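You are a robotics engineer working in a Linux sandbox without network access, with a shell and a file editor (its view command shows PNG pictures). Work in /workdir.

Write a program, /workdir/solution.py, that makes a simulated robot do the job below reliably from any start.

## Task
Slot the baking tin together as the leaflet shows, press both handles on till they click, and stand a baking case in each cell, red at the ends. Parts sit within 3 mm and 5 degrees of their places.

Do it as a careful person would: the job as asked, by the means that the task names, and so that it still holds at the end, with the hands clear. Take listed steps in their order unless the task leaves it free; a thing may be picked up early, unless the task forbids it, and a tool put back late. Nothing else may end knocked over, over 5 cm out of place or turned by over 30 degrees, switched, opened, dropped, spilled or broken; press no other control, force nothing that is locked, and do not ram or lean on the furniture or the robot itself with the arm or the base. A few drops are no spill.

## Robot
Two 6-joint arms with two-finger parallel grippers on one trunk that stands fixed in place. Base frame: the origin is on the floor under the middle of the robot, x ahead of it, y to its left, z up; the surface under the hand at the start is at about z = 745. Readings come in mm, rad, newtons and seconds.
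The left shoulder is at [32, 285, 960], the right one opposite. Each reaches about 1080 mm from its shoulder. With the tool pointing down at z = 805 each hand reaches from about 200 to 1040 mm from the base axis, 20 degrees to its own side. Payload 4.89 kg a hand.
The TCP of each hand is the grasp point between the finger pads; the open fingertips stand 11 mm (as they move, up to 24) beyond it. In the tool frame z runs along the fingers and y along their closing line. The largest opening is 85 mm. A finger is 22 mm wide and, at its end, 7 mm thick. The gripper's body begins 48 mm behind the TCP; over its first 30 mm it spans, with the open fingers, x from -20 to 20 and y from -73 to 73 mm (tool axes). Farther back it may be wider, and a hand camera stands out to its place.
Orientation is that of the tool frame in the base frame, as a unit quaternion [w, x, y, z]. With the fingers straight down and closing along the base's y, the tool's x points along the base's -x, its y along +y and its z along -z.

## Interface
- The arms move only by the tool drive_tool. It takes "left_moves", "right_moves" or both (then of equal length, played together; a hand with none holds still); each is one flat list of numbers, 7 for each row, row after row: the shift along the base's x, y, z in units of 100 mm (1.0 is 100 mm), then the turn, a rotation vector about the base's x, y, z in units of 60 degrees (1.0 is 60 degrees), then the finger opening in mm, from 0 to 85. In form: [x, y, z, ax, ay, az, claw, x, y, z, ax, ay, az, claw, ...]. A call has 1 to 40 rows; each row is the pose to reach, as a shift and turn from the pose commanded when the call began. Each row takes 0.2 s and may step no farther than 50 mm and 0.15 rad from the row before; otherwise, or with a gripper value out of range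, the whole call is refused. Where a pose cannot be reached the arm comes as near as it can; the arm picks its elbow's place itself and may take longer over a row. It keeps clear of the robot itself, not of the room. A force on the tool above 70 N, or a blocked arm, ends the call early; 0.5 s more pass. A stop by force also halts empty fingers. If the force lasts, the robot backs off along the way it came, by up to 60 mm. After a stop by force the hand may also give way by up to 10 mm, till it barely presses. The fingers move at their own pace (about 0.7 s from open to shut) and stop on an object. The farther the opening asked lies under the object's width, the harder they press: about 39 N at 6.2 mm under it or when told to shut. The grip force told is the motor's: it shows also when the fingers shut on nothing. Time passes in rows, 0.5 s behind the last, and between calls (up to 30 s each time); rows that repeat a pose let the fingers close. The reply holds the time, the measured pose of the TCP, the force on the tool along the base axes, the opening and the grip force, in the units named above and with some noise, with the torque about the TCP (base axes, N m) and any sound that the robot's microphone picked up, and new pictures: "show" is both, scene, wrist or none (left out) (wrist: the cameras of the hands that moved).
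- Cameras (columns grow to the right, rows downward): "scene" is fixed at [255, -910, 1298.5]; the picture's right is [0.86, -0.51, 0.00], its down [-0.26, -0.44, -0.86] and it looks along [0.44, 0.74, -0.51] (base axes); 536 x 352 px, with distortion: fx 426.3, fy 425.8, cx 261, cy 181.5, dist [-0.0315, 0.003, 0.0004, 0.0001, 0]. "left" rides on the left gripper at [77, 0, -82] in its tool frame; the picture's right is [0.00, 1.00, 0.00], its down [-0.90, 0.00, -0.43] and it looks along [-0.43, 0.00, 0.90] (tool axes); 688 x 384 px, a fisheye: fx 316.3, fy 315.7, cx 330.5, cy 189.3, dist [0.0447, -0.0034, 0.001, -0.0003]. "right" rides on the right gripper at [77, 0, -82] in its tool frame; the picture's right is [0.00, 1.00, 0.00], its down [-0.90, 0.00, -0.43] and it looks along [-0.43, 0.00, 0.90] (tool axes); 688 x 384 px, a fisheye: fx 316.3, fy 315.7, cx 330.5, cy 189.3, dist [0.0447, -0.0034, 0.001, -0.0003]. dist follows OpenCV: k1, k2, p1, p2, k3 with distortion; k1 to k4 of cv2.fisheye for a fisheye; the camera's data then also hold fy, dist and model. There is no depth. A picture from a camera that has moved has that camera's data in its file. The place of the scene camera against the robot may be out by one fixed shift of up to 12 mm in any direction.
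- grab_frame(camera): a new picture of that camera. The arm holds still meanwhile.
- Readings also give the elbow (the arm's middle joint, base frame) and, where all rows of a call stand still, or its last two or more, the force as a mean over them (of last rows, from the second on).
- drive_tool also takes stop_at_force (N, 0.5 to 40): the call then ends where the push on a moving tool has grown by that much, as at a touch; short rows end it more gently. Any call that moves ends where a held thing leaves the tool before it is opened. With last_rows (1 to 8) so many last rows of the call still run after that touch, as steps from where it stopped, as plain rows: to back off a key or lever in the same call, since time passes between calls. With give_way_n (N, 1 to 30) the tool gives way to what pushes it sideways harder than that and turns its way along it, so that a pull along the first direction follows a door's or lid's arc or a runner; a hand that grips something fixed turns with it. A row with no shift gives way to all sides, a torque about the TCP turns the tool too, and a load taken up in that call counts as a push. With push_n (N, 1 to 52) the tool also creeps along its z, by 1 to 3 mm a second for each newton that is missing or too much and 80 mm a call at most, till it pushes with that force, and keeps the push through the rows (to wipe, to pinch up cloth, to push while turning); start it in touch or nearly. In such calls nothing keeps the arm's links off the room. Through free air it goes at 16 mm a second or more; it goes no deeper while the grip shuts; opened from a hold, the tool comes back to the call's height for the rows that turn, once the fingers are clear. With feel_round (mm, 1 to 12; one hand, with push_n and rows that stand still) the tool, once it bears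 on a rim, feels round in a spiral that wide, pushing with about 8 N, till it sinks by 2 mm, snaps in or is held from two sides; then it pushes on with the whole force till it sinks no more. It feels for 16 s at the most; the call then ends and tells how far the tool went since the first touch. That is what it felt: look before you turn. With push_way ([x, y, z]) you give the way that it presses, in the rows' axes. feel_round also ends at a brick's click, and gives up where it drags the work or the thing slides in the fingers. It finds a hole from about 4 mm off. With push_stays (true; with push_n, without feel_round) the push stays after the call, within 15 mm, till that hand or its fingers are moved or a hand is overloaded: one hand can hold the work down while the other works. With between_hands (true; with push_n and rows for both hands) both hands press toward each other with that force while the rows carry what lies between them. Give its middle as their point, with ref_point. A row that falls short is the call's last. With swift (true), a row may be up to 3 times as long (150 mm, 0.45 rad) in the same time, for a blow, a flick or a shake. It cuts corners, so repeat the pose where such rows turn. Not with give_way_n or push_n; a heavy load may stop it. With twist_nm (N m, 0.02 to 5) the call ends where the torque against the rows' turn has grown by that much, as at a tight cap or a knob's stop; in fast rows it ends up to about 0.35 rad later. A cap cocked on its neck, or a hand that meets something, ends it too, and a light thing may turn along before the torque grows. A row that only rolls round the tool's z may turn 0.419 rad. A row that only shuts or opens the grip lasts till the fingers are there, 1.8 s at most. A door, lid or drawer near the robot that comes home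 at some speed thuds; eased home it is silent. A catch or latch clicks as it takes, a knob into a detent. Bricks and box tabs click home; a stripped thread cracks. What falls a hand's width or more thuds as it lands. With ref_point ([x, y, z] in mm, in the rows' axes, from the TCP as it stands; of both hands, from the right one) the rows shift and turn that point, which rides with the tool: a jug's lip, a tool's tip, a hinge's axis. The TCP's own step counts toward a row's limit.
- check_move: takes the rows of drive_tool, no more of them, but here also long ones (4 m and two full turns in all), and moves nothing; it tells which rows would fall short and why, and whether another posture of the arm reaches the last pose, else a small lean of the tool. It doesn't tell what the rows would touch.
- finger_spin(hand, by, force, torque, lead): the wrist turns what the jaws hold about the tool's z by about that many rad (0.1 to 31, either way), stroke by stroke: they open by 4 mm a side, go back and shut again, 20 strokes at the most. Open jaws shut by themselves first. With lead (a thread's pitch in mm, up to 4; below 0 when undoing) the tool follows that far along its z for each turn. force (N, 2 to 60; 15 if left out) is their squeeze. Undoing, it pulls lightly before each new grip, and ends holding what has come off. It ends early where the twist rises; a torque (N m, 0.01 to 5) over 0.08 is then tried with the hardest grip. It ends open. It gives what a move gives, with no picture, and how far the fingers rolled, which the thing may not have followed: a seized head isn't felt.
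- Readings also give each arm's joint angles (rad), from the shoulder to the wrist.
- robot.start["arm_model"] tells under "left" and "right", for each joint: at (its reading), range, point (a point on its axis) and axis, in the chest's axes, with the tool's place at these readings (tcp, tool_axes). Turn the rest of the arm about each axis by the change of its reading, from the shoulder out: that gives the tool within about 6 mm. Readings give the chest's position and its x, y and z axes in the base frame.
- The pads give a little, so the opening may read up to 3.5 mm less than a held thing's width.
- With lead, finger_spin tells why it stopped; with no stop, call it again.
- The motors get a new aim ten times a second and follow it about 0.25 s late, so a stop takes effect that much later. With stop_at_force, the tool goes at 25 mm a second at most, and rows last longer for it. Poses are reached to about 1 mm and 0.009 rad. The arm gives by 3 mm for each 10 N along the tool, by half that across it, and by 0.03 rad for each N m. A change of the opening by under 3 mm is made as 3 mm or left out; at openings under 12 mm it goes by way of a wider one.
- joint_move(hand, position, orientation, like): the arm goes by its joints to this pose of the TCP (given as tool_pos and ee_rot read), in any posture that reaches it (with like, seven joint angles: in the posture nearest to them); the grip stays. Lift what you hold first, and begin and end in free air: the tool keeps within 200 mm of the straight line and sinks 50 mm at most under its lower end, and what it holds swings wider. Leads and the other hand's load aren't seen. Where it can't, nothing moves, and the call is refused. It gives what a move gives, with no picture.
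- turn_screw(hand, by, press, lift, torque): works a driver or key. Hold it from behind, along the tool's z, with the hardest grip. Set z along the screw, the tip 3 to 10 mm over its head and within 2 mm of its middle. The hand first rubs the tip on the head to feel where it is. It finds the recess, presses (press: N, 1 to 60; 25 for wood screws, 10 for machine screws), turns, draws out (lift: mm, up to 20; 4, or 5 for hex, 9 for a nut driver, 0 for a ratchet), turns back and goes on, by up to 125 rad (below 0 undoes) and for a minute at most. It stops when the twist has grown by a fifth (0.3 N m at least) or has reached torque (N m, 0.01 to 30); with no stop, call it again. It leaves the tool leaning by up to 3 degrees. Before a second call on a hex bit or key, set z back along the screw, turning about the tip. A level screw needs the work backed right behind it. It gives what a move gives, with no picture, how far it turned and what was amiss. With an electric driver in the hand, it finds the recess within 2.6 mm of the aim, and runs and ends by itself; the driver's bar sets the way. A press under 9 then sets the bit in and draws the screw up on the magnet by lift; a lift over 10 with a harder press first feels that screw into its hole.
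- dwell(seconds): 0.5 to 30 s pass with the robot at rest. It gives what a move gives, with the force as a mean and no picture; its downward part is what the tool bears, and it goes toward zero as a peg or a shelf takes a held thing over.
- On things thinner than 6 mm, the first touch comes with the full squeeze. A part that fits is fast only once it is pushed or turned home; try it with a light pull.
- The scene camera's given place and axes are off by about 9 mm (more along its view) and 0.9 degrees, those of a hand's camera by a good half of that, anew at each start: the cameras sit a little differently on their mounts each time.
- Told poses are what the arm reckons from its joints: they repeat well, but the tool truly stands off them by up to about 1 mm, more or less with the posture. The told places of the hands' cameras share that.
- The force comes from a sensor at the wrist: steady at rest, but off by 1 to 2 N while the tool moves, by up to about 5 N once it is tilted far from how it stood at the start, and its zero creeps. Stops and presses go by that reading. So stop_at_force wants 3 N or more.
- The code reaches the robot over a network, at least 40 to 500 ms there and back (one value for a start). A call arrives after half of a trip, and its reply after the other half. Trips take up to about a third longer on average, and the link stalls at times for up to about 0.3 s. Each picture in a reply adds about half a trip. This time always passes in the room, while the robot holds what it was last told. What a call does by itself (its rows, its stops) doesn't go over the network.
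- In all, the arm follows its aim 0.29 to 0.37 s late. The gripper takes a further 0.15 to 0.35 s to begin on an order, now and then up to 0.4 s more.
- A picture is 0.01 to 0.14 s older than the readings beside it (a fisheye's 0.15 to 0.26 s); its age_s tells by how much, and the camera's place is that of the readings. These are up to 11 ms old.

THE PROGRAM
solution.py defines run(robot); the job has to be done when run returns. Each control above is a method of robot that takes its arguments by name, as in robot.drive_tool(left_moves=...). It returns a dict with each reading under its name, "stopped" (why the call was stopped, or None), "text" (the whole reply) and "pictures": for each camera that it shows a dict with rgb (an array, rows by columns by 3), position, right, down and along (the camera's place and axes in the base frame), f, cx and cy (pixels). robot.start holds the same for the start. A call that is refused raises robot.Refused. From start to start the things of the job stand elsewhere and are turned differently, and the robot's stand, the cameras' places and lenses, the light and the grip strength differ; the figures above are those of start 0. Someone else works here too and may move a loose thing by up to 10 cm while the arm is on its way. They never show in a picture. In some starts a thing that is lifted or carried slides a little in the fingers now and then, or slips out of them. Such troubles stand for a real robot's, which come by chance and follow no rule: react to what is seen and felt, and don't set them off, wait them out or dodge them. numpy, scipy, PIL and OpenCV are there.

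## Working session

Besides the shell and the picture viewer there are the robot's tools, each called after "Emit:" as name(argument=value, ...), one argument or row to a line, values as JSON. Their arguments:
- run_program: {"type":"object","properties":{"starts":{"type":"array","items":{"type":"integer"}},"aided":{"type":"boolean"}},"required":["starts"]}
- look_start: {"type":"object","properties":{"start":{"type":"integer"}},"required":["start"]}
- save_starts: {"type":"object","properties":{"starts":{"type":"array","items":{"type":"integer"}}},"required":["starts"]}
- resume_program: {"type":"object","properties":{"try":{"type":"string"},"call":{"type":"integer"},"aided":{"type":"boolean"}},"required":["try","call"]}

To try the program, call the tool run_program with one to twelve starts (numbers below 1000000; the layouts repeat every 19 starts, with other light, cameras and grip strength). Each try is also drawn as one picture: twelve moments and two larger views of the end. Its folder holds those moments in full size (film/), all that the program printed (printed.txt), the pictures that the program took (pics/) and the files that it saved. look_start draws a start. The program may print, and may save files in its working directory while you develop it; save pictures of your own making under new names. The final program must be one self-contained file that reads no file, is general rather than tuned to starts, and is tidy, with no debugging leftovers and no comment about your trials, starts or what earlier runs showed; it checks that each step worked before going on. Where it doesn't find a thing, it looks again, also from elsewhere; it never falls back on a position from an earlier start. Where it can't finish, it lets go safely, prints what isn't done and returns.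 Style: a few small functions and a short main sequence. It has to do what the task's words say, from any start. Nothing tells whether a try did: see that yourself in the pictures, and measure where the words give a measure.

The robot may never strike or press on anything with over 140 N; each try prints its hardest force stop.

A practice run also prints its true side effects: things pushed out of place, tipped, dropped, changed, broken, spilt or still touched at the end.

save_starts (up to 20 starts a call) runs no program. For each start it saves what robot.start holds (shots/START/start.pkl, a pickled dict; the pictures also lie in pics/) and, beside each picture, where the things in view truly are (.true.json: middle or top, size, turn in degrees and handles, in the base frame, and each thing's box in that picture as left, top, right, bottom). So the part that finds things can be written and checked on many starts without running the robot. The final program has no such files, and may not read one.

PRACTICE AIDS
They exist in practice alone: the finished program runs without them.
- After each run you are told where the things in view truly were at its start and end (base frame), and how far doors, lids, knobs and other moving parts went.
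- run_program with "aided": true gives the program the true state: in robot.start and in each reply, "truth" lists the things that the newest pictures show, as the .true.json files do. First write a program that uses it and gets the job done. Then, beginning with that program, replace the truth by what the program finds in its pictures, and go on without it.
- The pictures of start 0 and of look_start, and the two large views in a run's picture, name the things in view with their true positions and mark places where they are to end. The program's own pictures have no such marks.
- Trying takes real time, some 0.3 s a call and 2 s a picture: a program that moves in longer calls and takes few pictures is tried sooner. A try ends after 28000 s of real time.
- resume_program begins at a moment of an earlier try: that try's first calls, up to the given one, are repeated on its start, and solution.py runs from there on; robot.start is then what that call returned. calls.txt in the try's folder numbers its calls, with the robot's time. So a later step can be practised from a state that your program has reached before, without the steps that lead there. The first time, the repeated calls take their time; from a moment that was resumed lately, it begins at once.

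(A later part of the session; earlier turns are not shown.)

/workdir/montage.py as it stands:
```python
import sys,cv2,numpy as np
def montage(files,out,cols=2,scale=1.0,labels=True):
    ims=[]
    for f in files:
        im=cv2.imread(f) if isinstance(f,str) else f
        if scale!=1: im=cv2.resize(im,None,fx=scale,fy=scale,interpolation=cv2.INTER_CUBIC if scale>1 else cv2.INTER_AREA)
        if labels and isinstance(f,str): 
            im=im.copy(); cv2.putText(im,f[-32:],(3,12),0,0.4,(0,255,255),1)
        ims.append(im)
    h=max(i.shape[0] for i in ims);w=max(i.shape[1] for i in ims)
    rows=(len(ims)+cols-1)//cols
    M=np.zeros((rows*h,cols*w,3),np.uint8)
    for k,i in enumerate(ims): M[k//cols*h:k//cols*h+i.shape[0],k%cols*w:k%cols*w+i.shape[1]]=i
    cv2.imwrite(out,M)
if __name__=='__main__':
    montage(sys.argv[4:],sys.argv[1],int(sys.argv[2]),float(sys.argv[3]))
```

View /workdir/tmp/a.png

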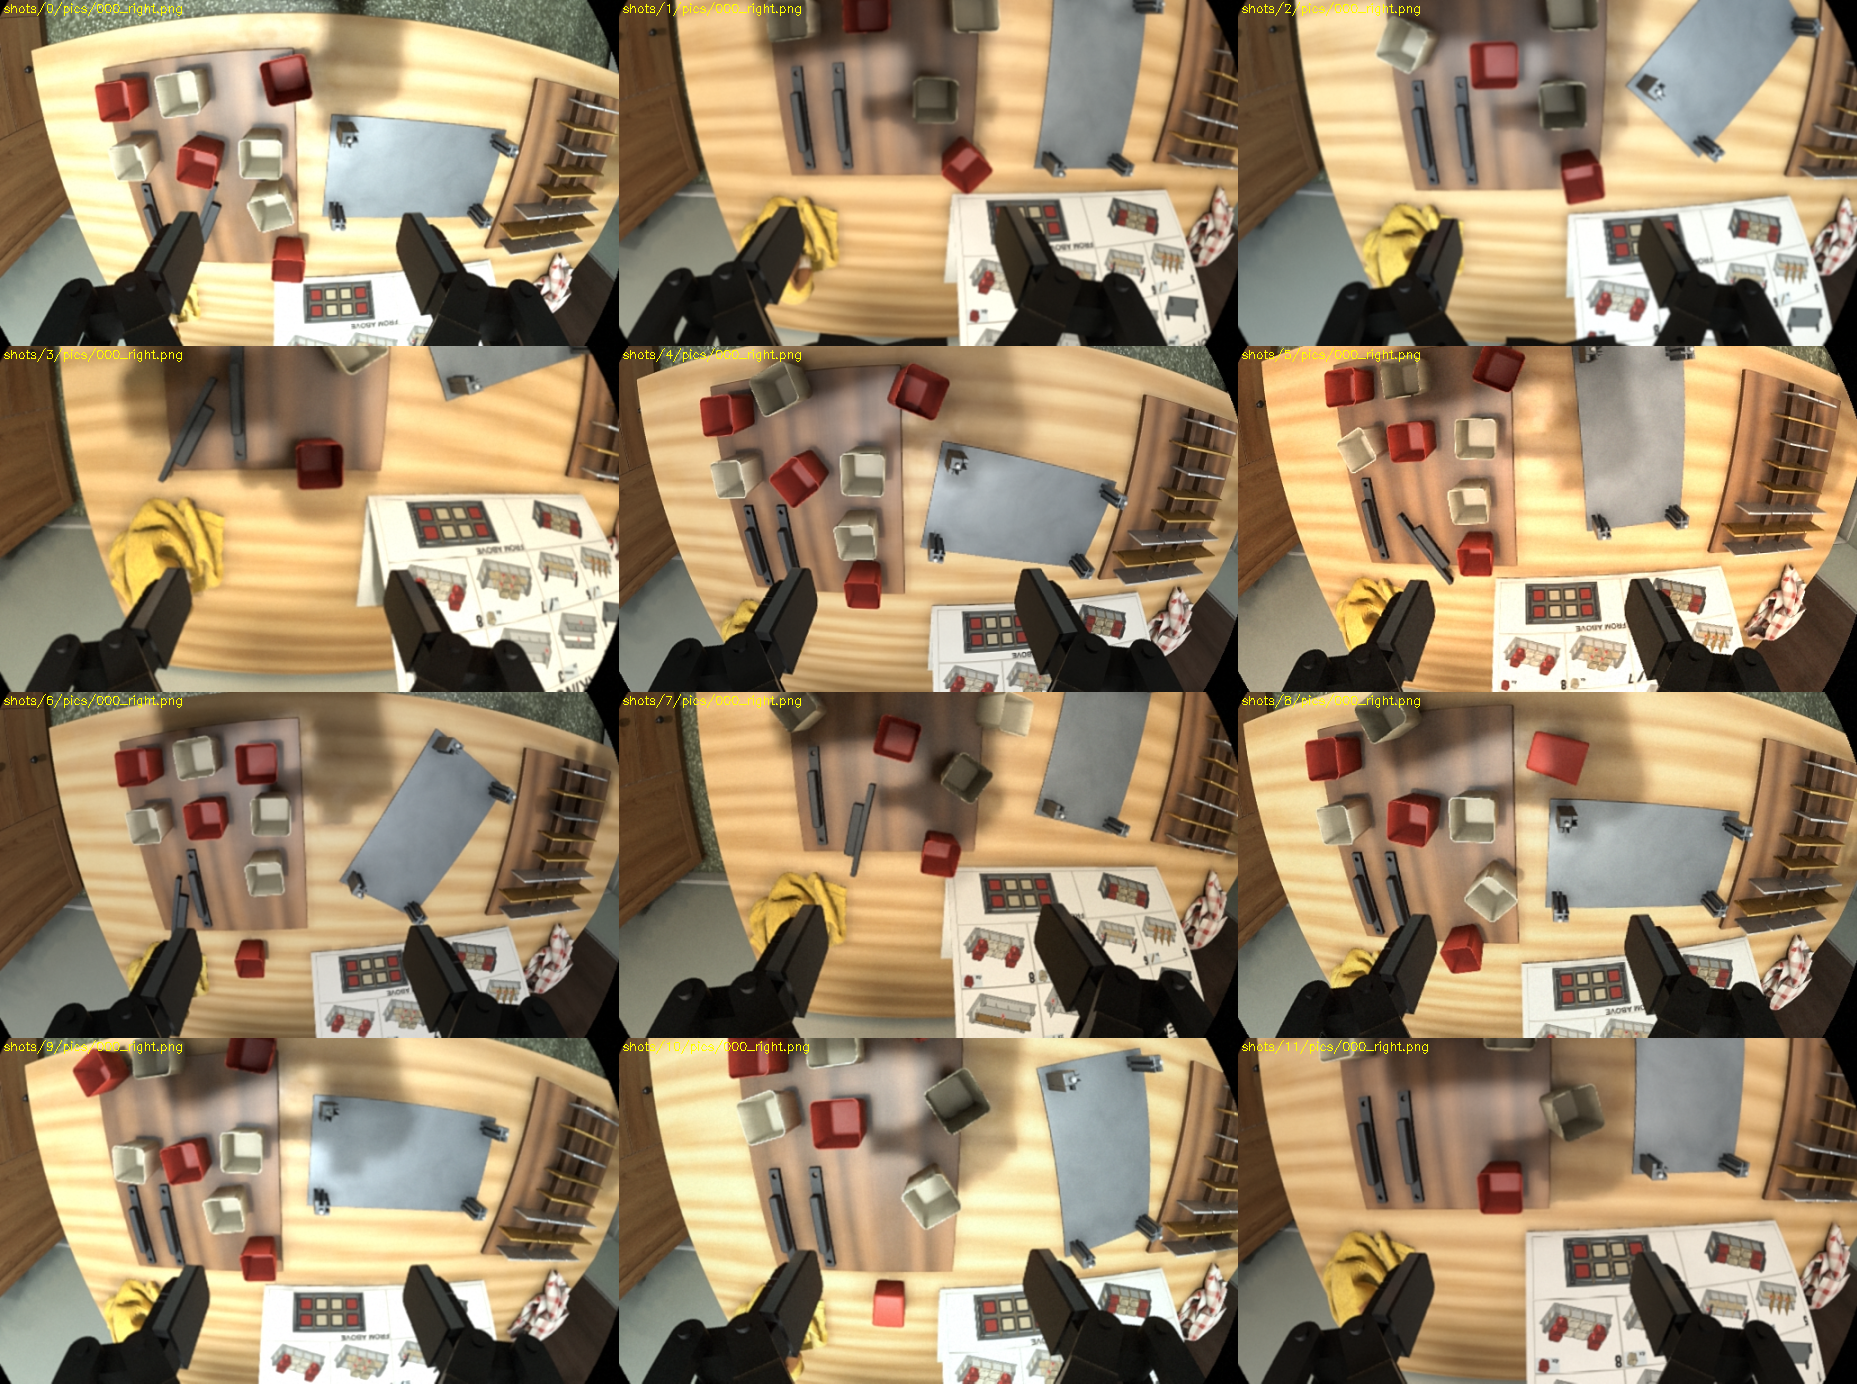

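```bash
cd /workdir; cat > basic.py <<'E'
import numpy as np, cv2, pickle
from scipy.spatial.transform import Rotation as Rot
DOWN=Rot.from_quat([0,1,0,0])
def rot_of(q): return Rot.from_quat([q[1],q[2],q[3],q[0]])
class Hand:
    def __init__(s,robot,name):
        s.robot=robot;s.name=name;s.r=robot.start
        s.p=np.array(s.r[name+'_tool_pos'],float);s.R=rot_of(s.r[name+'_ee_rot']);s.g=85
    def go(s,p=None,R=None,g=None,step=45,hold=0,**kw):
        p=s.p if p is None else np.array(p,float); R=s.R if R is None else R; g=s.g if g is None else g
        rv=(R*s.R.inv()).as_rotvec();d=p-s.p
        n=max(1,int(np.ceil(max(np.linalg.norm(d)/step,np.linalg.norm(rv)/0.14))))
        rows=[]
        for i in list(range(1,n+1))+[n]*hold:
            rows+=list(d*i/n/100)+list(rv*i/n/np.radians(60))+[g]
        s.r=s.robot.drive_tool(**{s.name+'_moves':[float(v) for v in rows]},**kw)
        s.p,s.R,s.g=p,R,g
        print(s.name,'cmd',p.round(1),'got',s.r[s.name+'_tool_pos'],'F',s.r[s.name+'_contact_force'],'gap',s.r[s.name+'_finger_gap'],s.r['stopped'],s.r['time'])
        return s.r
    def pic(s): return s.robot.grab_frame(camera=s.name)
def yawR(deg,tilt=0):
    return Rot.from_euler('z',deg,degrees=True)*Rot.from_euler('y',-tilt,degrees=True)*DOWN
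def look(h,target,dist,yaw,tilt,**kw):
    R=yawR(yaw,tilt)
    along=R.apply([-0.43,0,0.903]); cam=np.array(target)-along*dist
    h.go(cam-R.apply([77,0,-82]),R,hold=2,**kw); return h.pic()
E
cat > main1.py <<'E'
def run(robot):
    L=Hand(robot,'left');R=Hand(robot,'right')
    print(robot.start.keys())
    L.go([560,330,1000])
    r=look(R,[900,-170,860],300,0,25)
    print(r['text']);print(r.keys())
    look(R,[925,-100,900],210,0,25)
    look(R,[925,-240,900],210,0,25)
    look(R,[880,-240,850],200,0,25)
    look(R,[880,-100,850],200,0,25)
    R.go([650,-200,950],yawR(0))
    look(R,[687,-166,770],220,0,0)
    look(R,[687,-166,770],220,0,-25)
    look(R,[630,-278,790],135,0,0)
    look(R,[740,-282,790],135,0,0)
    R.go([700,-450,950],yawR(0))
    look(R,[740,-510,770],200,0,0)
    look(R,[740,-510,770],200,90,0)
    R.go([600,-400,1000],yawR(0))
    look(L,[680,145,780],220,0,0)
    look(L,[780,145,780],170,0,20)
    look(L,[570,145,780],150,0,20)
    look(L,[680,145,780],220,-90,0)
E
cat basic.py main1.py > solution.py
```

```text
(no output)
```

Emit:
run_program(
  starts=[0],
  aided=true,
)

```text
start 0: the program ran to its end; ended at 48 s after 34 calls; force stops 0; side effects: none; picture: runs/002_start0/film.png
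truly, at the start (base frame, mm): tin base middle [687.0, -166.0, 773.0], turned -92.0 degrees; long tin wall middle [743.0, 145.0, 777.0], turned -90.0 degrees; long tin wall middle [821.0, 145.0, 777.0], turned -90.0 degrees; short tin wall middle [548.0, 145.0, 777.0], turned -90.0 degrees; short tin wall middle [626.0, 145.0, 777.0], turned -90.0 degrees; long divider middle [782.0, 145.0, 777.0], turned -90.0 degrees; short divider middle [587.0, 145.0, 777.0], turned -90.0 degrees; short divider middle [665.0, 145.0, 777.0], turned -90.0 degrees; short divider middle [704.0, 145.0, 777.0], turned -90.0 degrees; red baking case middle [554.0, -354.0, 783.0], turned 13.0 degrees; red baking case middle [653.0, -460.0, 783.0], turned 74.0 degrees; cream baking case middle [566.0, -470.0, 783.0], turned -85.0 degrees; cream baking case middle [641.0, -383.0, 783.0], turned -91.0 degrees; cream baking case middle [647.0, -553.0, 783.0], turned -88.0 degrees; cream baking case middle [713.0, -374.0, 783.0], turned -161.0 degrees; red baking case middle [569.0, -555.0, 783.0], turned -91.0 degrees
truly, at the end (base frame, mm): tin base middle [687.0, -166.0, 773.0], turned -92.0 degrees; long tin wall middle [743.0, 145.0, 777.0], turned -90.0 degrees; long tin wall middle [821.0, 145.0, 777.0], turned -90.0 degrees; short tin wall middle [548.0, 145.0, 777.0], turned -90.0 degrees; short tin wall middle [626.0, 145.0, 777.0], turned -90.0 degrees; long divider middle [782.0, 145.0, 777.0], turned -90.0 degrees; short divider middle [587.0, 145.0, 777.0], turned -90.0 degrees; short divider middle [665.0, 145.0, 777.0], turned -90.0 degrees; short divider middle [704.0, 145.0, 777.0], turned -90.0 degrees; red baking case middle [554.0, -354.0, 783.0], turned 13.0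 degrees; red baking case middle [653.0, -460.0, 783.0], turned 74.0 degrees; cream baking case middle [566.0, -470.0, 783.0], turned -85.0 degrees; cream baking case middle [641.0, -383.0, 783.0], turned -91.0 degrees; cream baking case middle [647.0, -553.0, 783.0], turned -88.0 degrees; cream baking case middle [713.0, -374.0, 783.0], turned -161.0 degrees; red baking case middle [569.0, -555.0, 783.0], turned -91.0 degrees
dict_keys(['stopped', 'text', 'time', 'left_tool_pos', 'left_ee_rot', 'left_contact_force', 'left_wrist_torque', 'left_finger_gap', 'left_gripper_force', 'left_joint angles', 'left_elbow', 'right_tool_pos', 'right_ee_rot', 'right_contact_force', 'right_wrist_torque', 'right_finger_gap', 'right_gripper_force', 'right_joint angles', 'right_elbow', 'chest position', 'chest axes', 'truth', 'pictures', 'arm_model'])
left cmd [ 560.  330. 1000.] got [560.0, 330.4, 999.9] F [0.4, 0.0, -0.3] gap 85.2 None 1.9
right cmd [ 773.  -170.  1009.2] got [772.7, -169.7, 1008.7] F [-0.4, -1.0, 0.5] gap 85.2 None 4.3
taken
dict_keys(['stopped', 'text', 'taken', 'truth', 'pictures'])
right cmd [ 867.5 -100.   991.9] got [867.3, -99.9, 991.5] F [0.3, -0.8, 0.5] gap 85.2 None 6.5
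right cmd [ 867.5 -240.   991.9] got [867.7, -240.5, 991.5] F [0.7, -1.1, 0.3] gap 85.2 None 8.9
right cmd [ 830.2 -240.   935.6] got [829.9, -240.5, 935.3] F [0.3, -0.5, 0.1] gap 85.2 None 11.0
right cmd [ 830.2 -100.   935.6] got [829.8, -99.9, 935.5] F [-0.4, -1.2, 0.1] gap 85.2 None 13.4
right cmd [ 650. -200.  950.] got [650.0, -199.8, 949.5] F [0.3, -0.5, -0.2] gap 85.2 None 15.6
right cmd [ 669.4 -166.   886.7] got [669.2, -165.9, 886.2] F [-0.1, 0.1, 0.3] gap 85.2 None 17.3
right cmd [ 720.4 -166.   883.2] got [719.7, -166.1, 882.5] F [-1.3, 0.6, 0.8] gap 85.2 None 19.7
right cmd [ 649.  -278.   829.9] got [649.0, -278.4, 829.8] F [0.6, 0.7, 0.2] gap 85.2 None 22.2
right cmd [ 759.  -282.   829.9] got [758.6, -281.8, 829.5] F [-0.6, -0.1, 0.4] gap 85.2 None 24.4
right cmd [ 700. -450.  950.] got [699.9, -450.2, 949.6] F [0.1, 0.3, -0.2] gap 85.2 None 26.8
right cmd [ 731.  -510.   868.6] got [730.9, -509.9, 868.1] F [-0.8, 0.0, 0.2] gap 85.2 None 28.7
right cmd [ 740.  -519.   868.6] got [739.5, -519.0, 868.2] F [-0.8, 0.6, 0.3] gap 85.2 None 32.8
right cmd [ 600. -400. 1000.] got [599.4, -399.8, 999.4] F [0.2, 0.2, -0.4] gap 85.2 None 36.5
left cmd [662.4 145.  896.7] got [662.5, 144.5, 896.6] F [0.3, -0.2, 0.2] gap 85.2 None 39.0
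left cmd [759.2 145.  848.5] got [758.8, 145.4, 848.1] F [0.4, -0.5, -0.9] gap 85.2 None 41.2
left cmd [563.5 145.  834.5] got [563.1, 144.7, 835.0] F [0.7, -0.6, -0.8] gap 85.2 None 43.9
left cmd [680.  162.6 896.7] got [679.7, 162.8, 897.3] F [-0.4, 0.0, -0.2] gap 85.2 None 47.9
```

```bash
cd /workdir; ls runs/002_start0 runs/002_start0/pics | head -80; cat runs/002_start0/calls.txt | head -8
```

```text
runs/002_start0:
calls.txt
film
film.png
pics
printed.txt
solution.py

runs/002_start0/pics:
000_left.json
000_left.png
000_right.json
000_right.png
000_scene.json
000_scene.png
003_right.json
003_right.png
006_right.json
006_right.png
008_right.json
008_right.png
010_right.json
010_right.png
013_right.json
013_right.png
016_right.json
016_right.png
019_right.json
019_right.png
021_right.json
021_right.png
023_right.json
023_right.png
027_right.json
027_right.png
030_right.json
030_right.png
034_left.json
034_left.png
036_left.json
036_left.png
038_left.json
038_left.png
041_left.json
041_left.png
1 1.9 s drive_tool
2 4.3 s drive_tool
3 4.6 s grab_frame
4 6.5 s drive_tool
5 6.8 s grab_frame
6 8.9 s drive_tool
7 9.2 s grab_frame
8 11.0 s drive_tool
```

```bash
cd /workdir; P=runs/002_start0/pics; python3 - <<'E'
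import cv2
from montage import montage
P='runs/002_start0/pics/'
montage([cv2.rotate(cv2.imread(P+f'{n}_right.png'),cv2.ROTATE_180)[:,100:600] for n in ['003','006','008','010']],'tmp/a.png',2,1.9)
E
```

```text
(no output)
```

View /workdir/tmp/a.png

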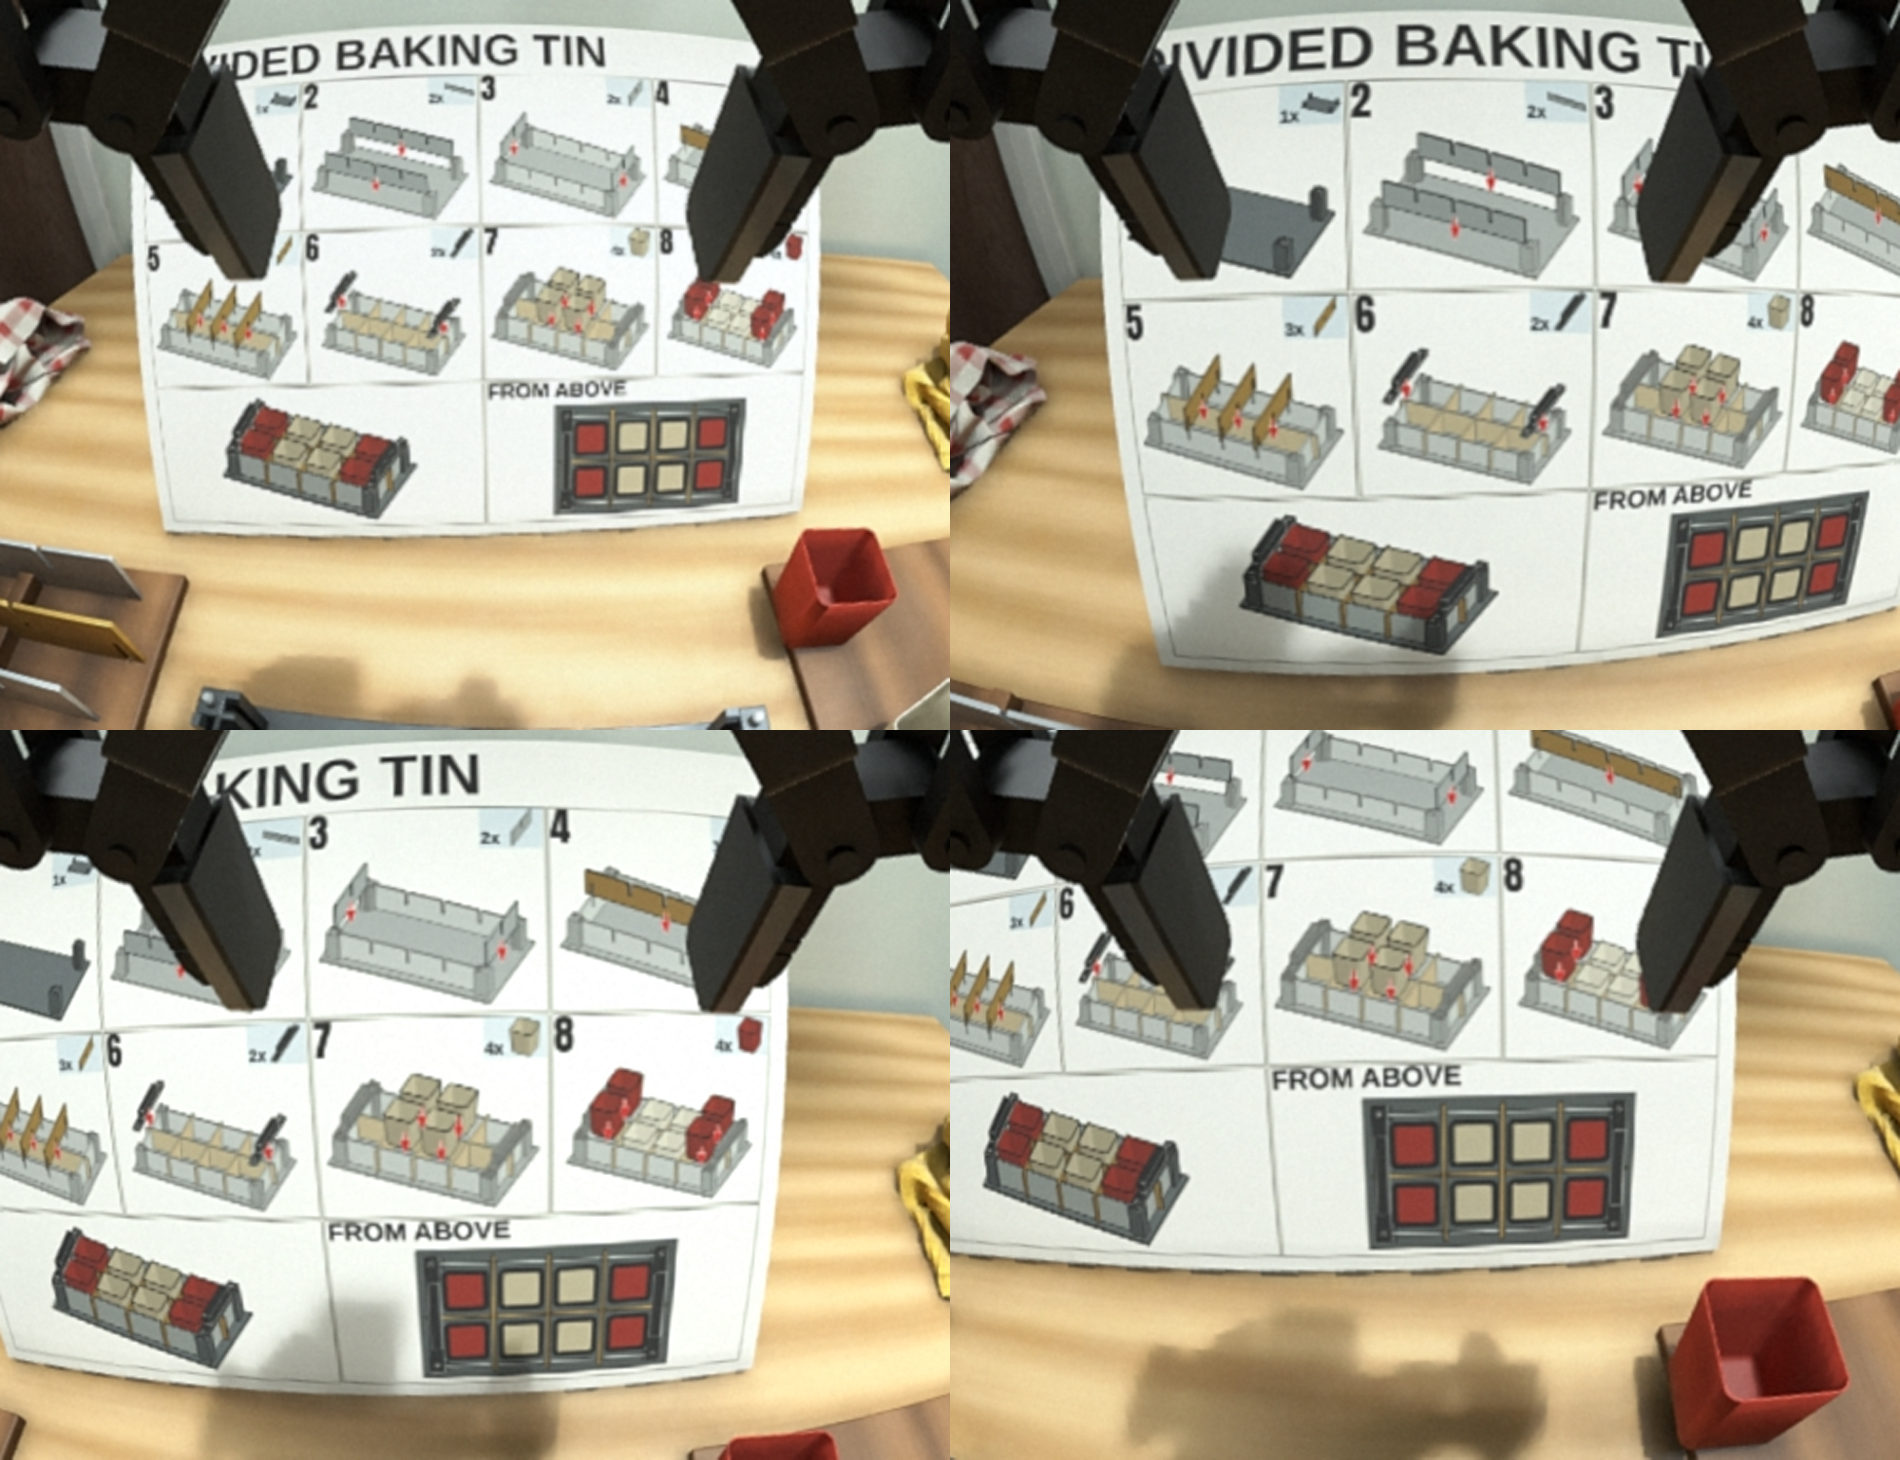

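```bash
cd /workdir; python3 - <<'E'
import cv2
from montage import montage
P='runs/002_start0/pics/'
montage([cv2.imread(P+f'{n}_right.png') for n in ['016','019','021','023','027','030']],'tmp/a.png',2,1.4)
montage([cv2.imread(P+f'{n}_left.png') for n in ['034','036','038','041']],'tmp/b.png',2,1.4)
E
```

```text
(no output)
```

View /workdir/tmp/a.png

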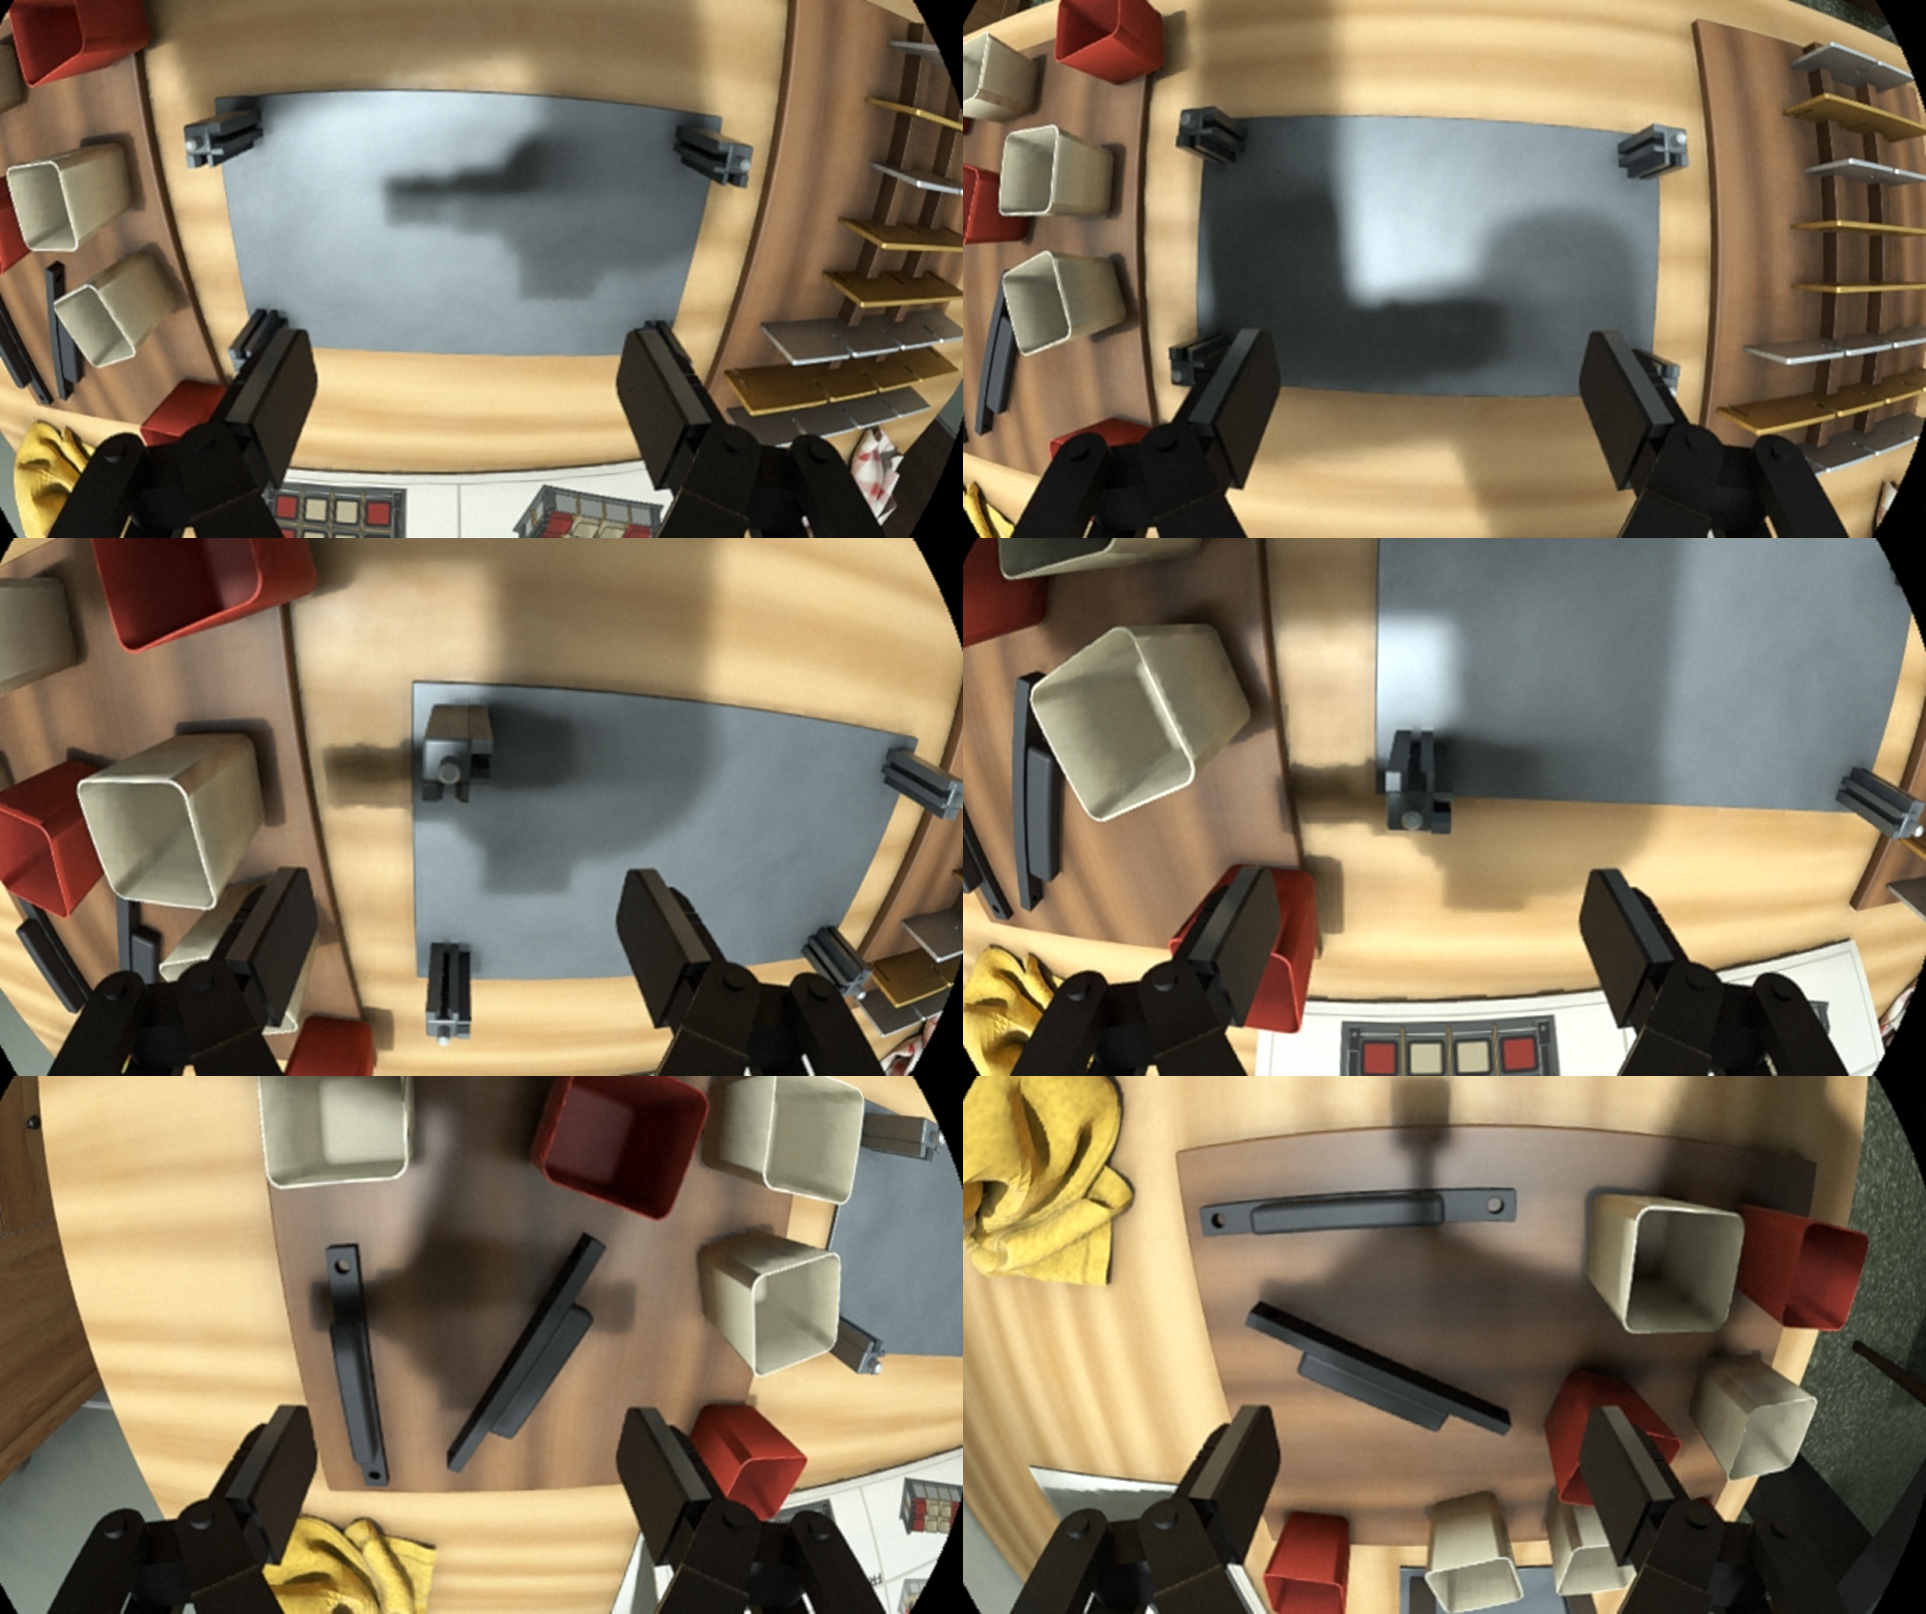

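View /workdir/tmp/b.png

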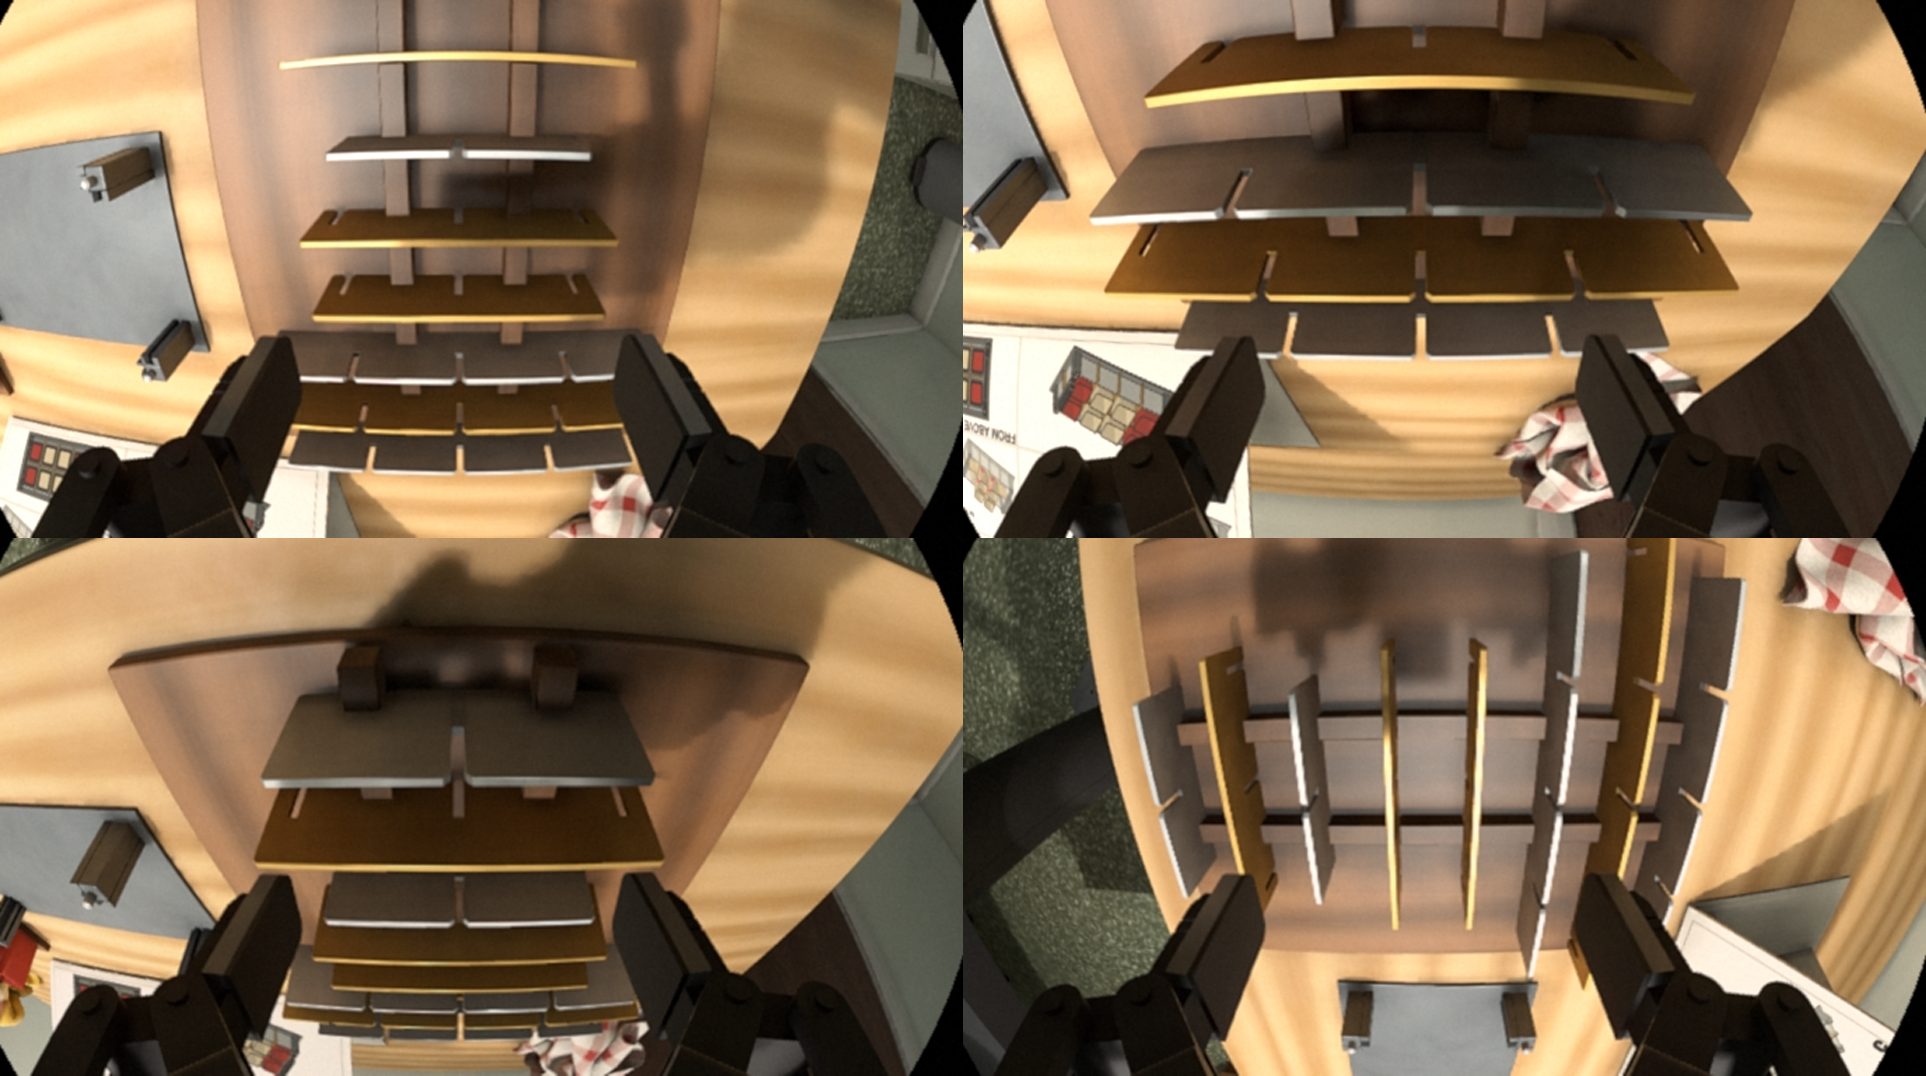

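```bash
cd /workdir; cat > main1.py <<'E'
def run(robot):
    L=Hand(robot,'left');R=Hand(robot,'right')
    L.go([520,420,1000])
    def lk(h,*a):
        r=look(h,*a); 
        print('   ',[(t['name'],t['centre'],t['size'],t['yaw'],t['tilt']) for t in r['truth'] if 'handle' in t['name']], len(r['truth']))
    c=[687,-166,760]
    R.go([650,-200,980],yawR(0))
    for yaw,tilt,d in [(0,-20,300),(60,-10,260),(120,0,260),(175,-20,260),(90,-25,330),(0,0,250),(-60,-10,260),(-120,-20,260),(-60,10,300),(0,20,300)]:
        lk(R,c,d,yaw,tilt)
    P=[625,-280,795]
    for yaw,tilt,d in [(0,-25,135),(-2,-10,125),(-45,0,125),(-92,0,125),(-92,25,135),(-135,10,130),(-175,20,140)]:
        lk(R,P,d,yaw,tilt)
    R.go([650,-400,980],yawR(-90)); R.go([700,-500,950],yawR(0))
    for P,yaw,tilt,d in [([760,-550,765],90,-25,190),([760,-550,765],90,20,170),([750,-480,765],60,-25,190),([750,-480,765],0,-25,200),([750,-550,765],-90,20,200)]:
        lk(R,P,d,yaw,tilt)
    R.go([550,-400,1000],yawR(0))
    for P,yaw,tilt,d in [([548,145,780],0,45,170),([743,145,780],0,35,190),([821,145,780],0,-25,190),([680,145,780],90,-20,250),([680,145,780],-90,-20,250),([680,145,780],0,-20,300)]:
        lk(L,P,d,yaw,tilt)
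E
cat basic.py main1.py > solution.py
```

```text
(no output)
```

Emit:
run_program(
  starts=[0],
  aided=true,
)

```text
start 0: the program ran to its end; ended at 107 s after 61 calls; force stops 0; side effects: none; picture: runs/003_start0/film.png
truly, at the start (base frame, mm): tin base middle [687.0, -166.0, 773.0], turned -92.0 degrees; long tin wall middle [743.0, 145.0, 777.0], turned -90.0 degrees; long tin wall middle [821.0, 145.0, 777.0], turned -90.0 degrees; short tin wall middle [548.0, 145.0, 777.0], turned -90.0 degrees; short tin wall middle [626.0, 145.0, 777.0], turned -90.0 degrees; long divider middle [782.0, 145.0, 777.0], turned -90.0 degrees; short divider middle [587.0, 145.0, 777.0], turned -90.0 degrees; short divider middle [665.0, 145.0, 777.0], turned -90.0 degrees; short divider middle [704.0, 145.0, 777.0], turned -90.0 degrees; red baking case middle [554.0, -354.0, 783.0], turned 13.0 degrees; red baking case middle [653.0, -460.0, 783.0], turned 74.0 degrees; cream baking case middle [566.0, -470.0, 783.0], turned -85.0 degrees; cream baking case middle [641.0, -383.0, 783.0], turned -91.0 degrees; cream baking case middle [647.0, -553.0, 783.0], turned -88.0 degrees; cream baking case middle [713.0, -374.0, 783.0], turned -161.0 degrees; red baking case middle [569.0, -555.0, 783.0], turned -91.0 degrees
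truly, at the end (base frame, mm): tin base middle [687.0, -166.0, 773.0], turned -92.0 degrees; long tin wall middle [743.0, 145.0, 777.0], turned -90.0 degrees; long tin wall middle [821.0, 145.0, 777.0], turned -90.0 degrees; short tin wall middle [548.0, 145.0, 777.0], turned -90.0 degrees; short tin wall middle [626.0, 145.0, 777.0], turned -90.0 degrees; long divider middle [782.0, 145.0, 777.0], turned -90.0 degrees; short divider middle [587.0, 145.0, 777.0], turned -90.0 degrees; short divider middle [665.0, 145.0, 777.0], turned -90.0 degrees; short divider middle [704.0, 145.0, 777.0], turned -90.0 degrees; red baking case middle [554.0, -354.0, 783.0], turned 13.0 degrees; red baking case middle [653.0, -460.0, 783.0], turned 74.0 degrees; cream baking case middle [566.0, -470.0, 783.0], turned -85.0 degrees; cream baking case middle [641.0, -383.0, 783.0], turned -91.0 degrees; cream baking case middle [647.0, -553.0, 783.0], turned -88.0 degrees; cream baking case middle [713.0, -374.0, 783.0], turned -161.0 degrees; red baking case middle [569.0, -555.0, 783.0], turned -91.0 degrees
ot [677.2, -183.0, 915.3] F [1.2, 0.5, 0.6] gap 85.2 None 31.9
    [] 16
right cmd [645.  -93.2 937. ] got [644.9, -93.0, 937.0] F [-0.4, -0.7, -0.6] gap 85.2 None 35.2
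    [] 16
right cmd [ 573.5 -166.   919.7] got [573.3, -165.7, 919.8] F [0.7, -0.3, 0.9] gap 85.2 None 38.4
    [] 16
right cmd [ 659.  -280.   823.2] got [659.0, -280.0, 823.0] F [-2.4, 0.5, 0.4] gap 85.2 None 41.3
    [] 16
right cmd [ 653.2 -281.   821.4] got [653.5, -280.7, 821.3] F [-1.1, 0.3, 0.2] gap 85.2 None 43.3
    [] 16
right cmd [ 641.4 -296.4  825.9] got [641.3, -296.5, 825.8] F [-0.8, -0.1, 0.3] gap 85.2 None 46.2
    [] 16
right cmd [ 624.2 -303.2  825.9] got [623.9, -303.7, 825.5] F [0.6, -0.2, -0.2] gap 85.2 None 49.0
    [] 16
right cmd [ 625.  -280.3  839.2] got [625.0, -280.3, 839.3] F [-1.6, -0.2, -1.1] gap 85.2 None 51.4
    [] 16
right cmd [ 614.7 -290.3  833.5] got [614.5, -290.4, 833.5] F [-0.8, -0.2, -0.4] gap 85.2 None 54.2
    [] 16
right cmd [ 624.4 -280.1  842.5] got [624.2, -282.7, 841.9] F [-1.3, 0.9, 0.0] gap 85.2 None 57.2
    [] 16
right cmd [ 650. -400.  980.] got [650.4, -400.3, 980.0] F [-0.9, 0.3, 0.5] gap 85.2 None 60.6
right cmd [ 700. -500.  950.] got [700.1, -500.0, 949.6] F [-0.1, 0.9, 0.3] gap 85.2 None 63.9
right cmd [ 760.  -516.4  848.2] got [760.3, -516.2, 847.9] F [-2.3, 0.0, -0.6] gap 85.2 None 67.5
    [] 16
right cmd [ 760.  -570.8  833.5] got [759.9, -571.0, 833.5] F [0.2, -0.7, 0.7] gap 85.2 None 70.5
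    [] 16
right cmd [ 766.8 -450.9  848.2] got [766.6, -451.0, 848.1] F [-1.9, 0.9, -0.1] gap 85.2 None 73.5
    [] 16
right cmd [ 783.5 -480.   858.2] got [783.5, -480.3, 857.9] F [-1.3, 0.9, 0.6] gap 85.2 None 76.8
    [] 16
right cmd [ 750.  -507.8  854.6] got [749.9, -507.5, 854.6] F [-1.3, 0.2, -0.7] gap 85.2 None 81.0
    [] 16
right cmd [ 550. -400. 1000.] got [549.6, -400.0, 1000.3] F [0.3, -0.2, 0.2] gap 85.2 None 84.5
left cmd [500.2 145.  833.3] got [500.0, 145.4, 833.5] F [0.8, -1.6, -0.9] gap 85.2 None 87.4
    [] 16
left cmd [687.8 145.  850.7] got [687.8, 144.8, 850.5] F [0.8, -1.8, -0.5] gap 85.2 None 90.0
    [] 16
left cmd [854.6 145.  863.2] got [838.6, 145.0, 861.5] F [0.1, 0.9, 0.6] gap 85.2 None 92.8
    [] 16
left cmd [680.  165.5 925.5] got [663.9, 165.2, 924.1] F [0.9, -0.1, -0.3] gap 85.2 None 96.8
    [] 16
left cmd [680.  124.5 925.5] got [663.6, 124.1, 924.2] F [0.7, -0.2, 0.7] gap 85.2 None 103.0
    [] 16
left cmd [695.7 145.  975.3] got [679.8, 144.8, 973.9] F [-0.1, 0.3, 0.0] gap 85.2 None 107.0
    [] 16
```

```bash
cd /workdir; ls runs; ls runs/*/pics | grep png | tr '\n' ' '
```

```text
002_start0
003_start0
000_left.png 000_right.png 000_scene.png 003_right.png 006_right.png 008_right.png 010_right.png 013_right.png 016_right.png 019_right.png 021_right.png 023_right.png 027_right.png 030_right.png 034_left.png 036_left.png 038_left.png 041_left.png 000_left.png 000_right.png 000_scene.png 005_right.png 007_right.png 010_right.png 012_right.png 015_right.png 017_right.png 020_right.png 022_right.png 025_right.png 027_right.png 030_right.png 032_right.png 034_right.png 037_right.png 039_right.png 042_right.png 045_right.png 050_right.png 053_right.png 055_right.png 058_right.png 060_right.png 064_left.png 067_left.png 069_left.png 072_left.png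 075_left.png 077_left.png 
```

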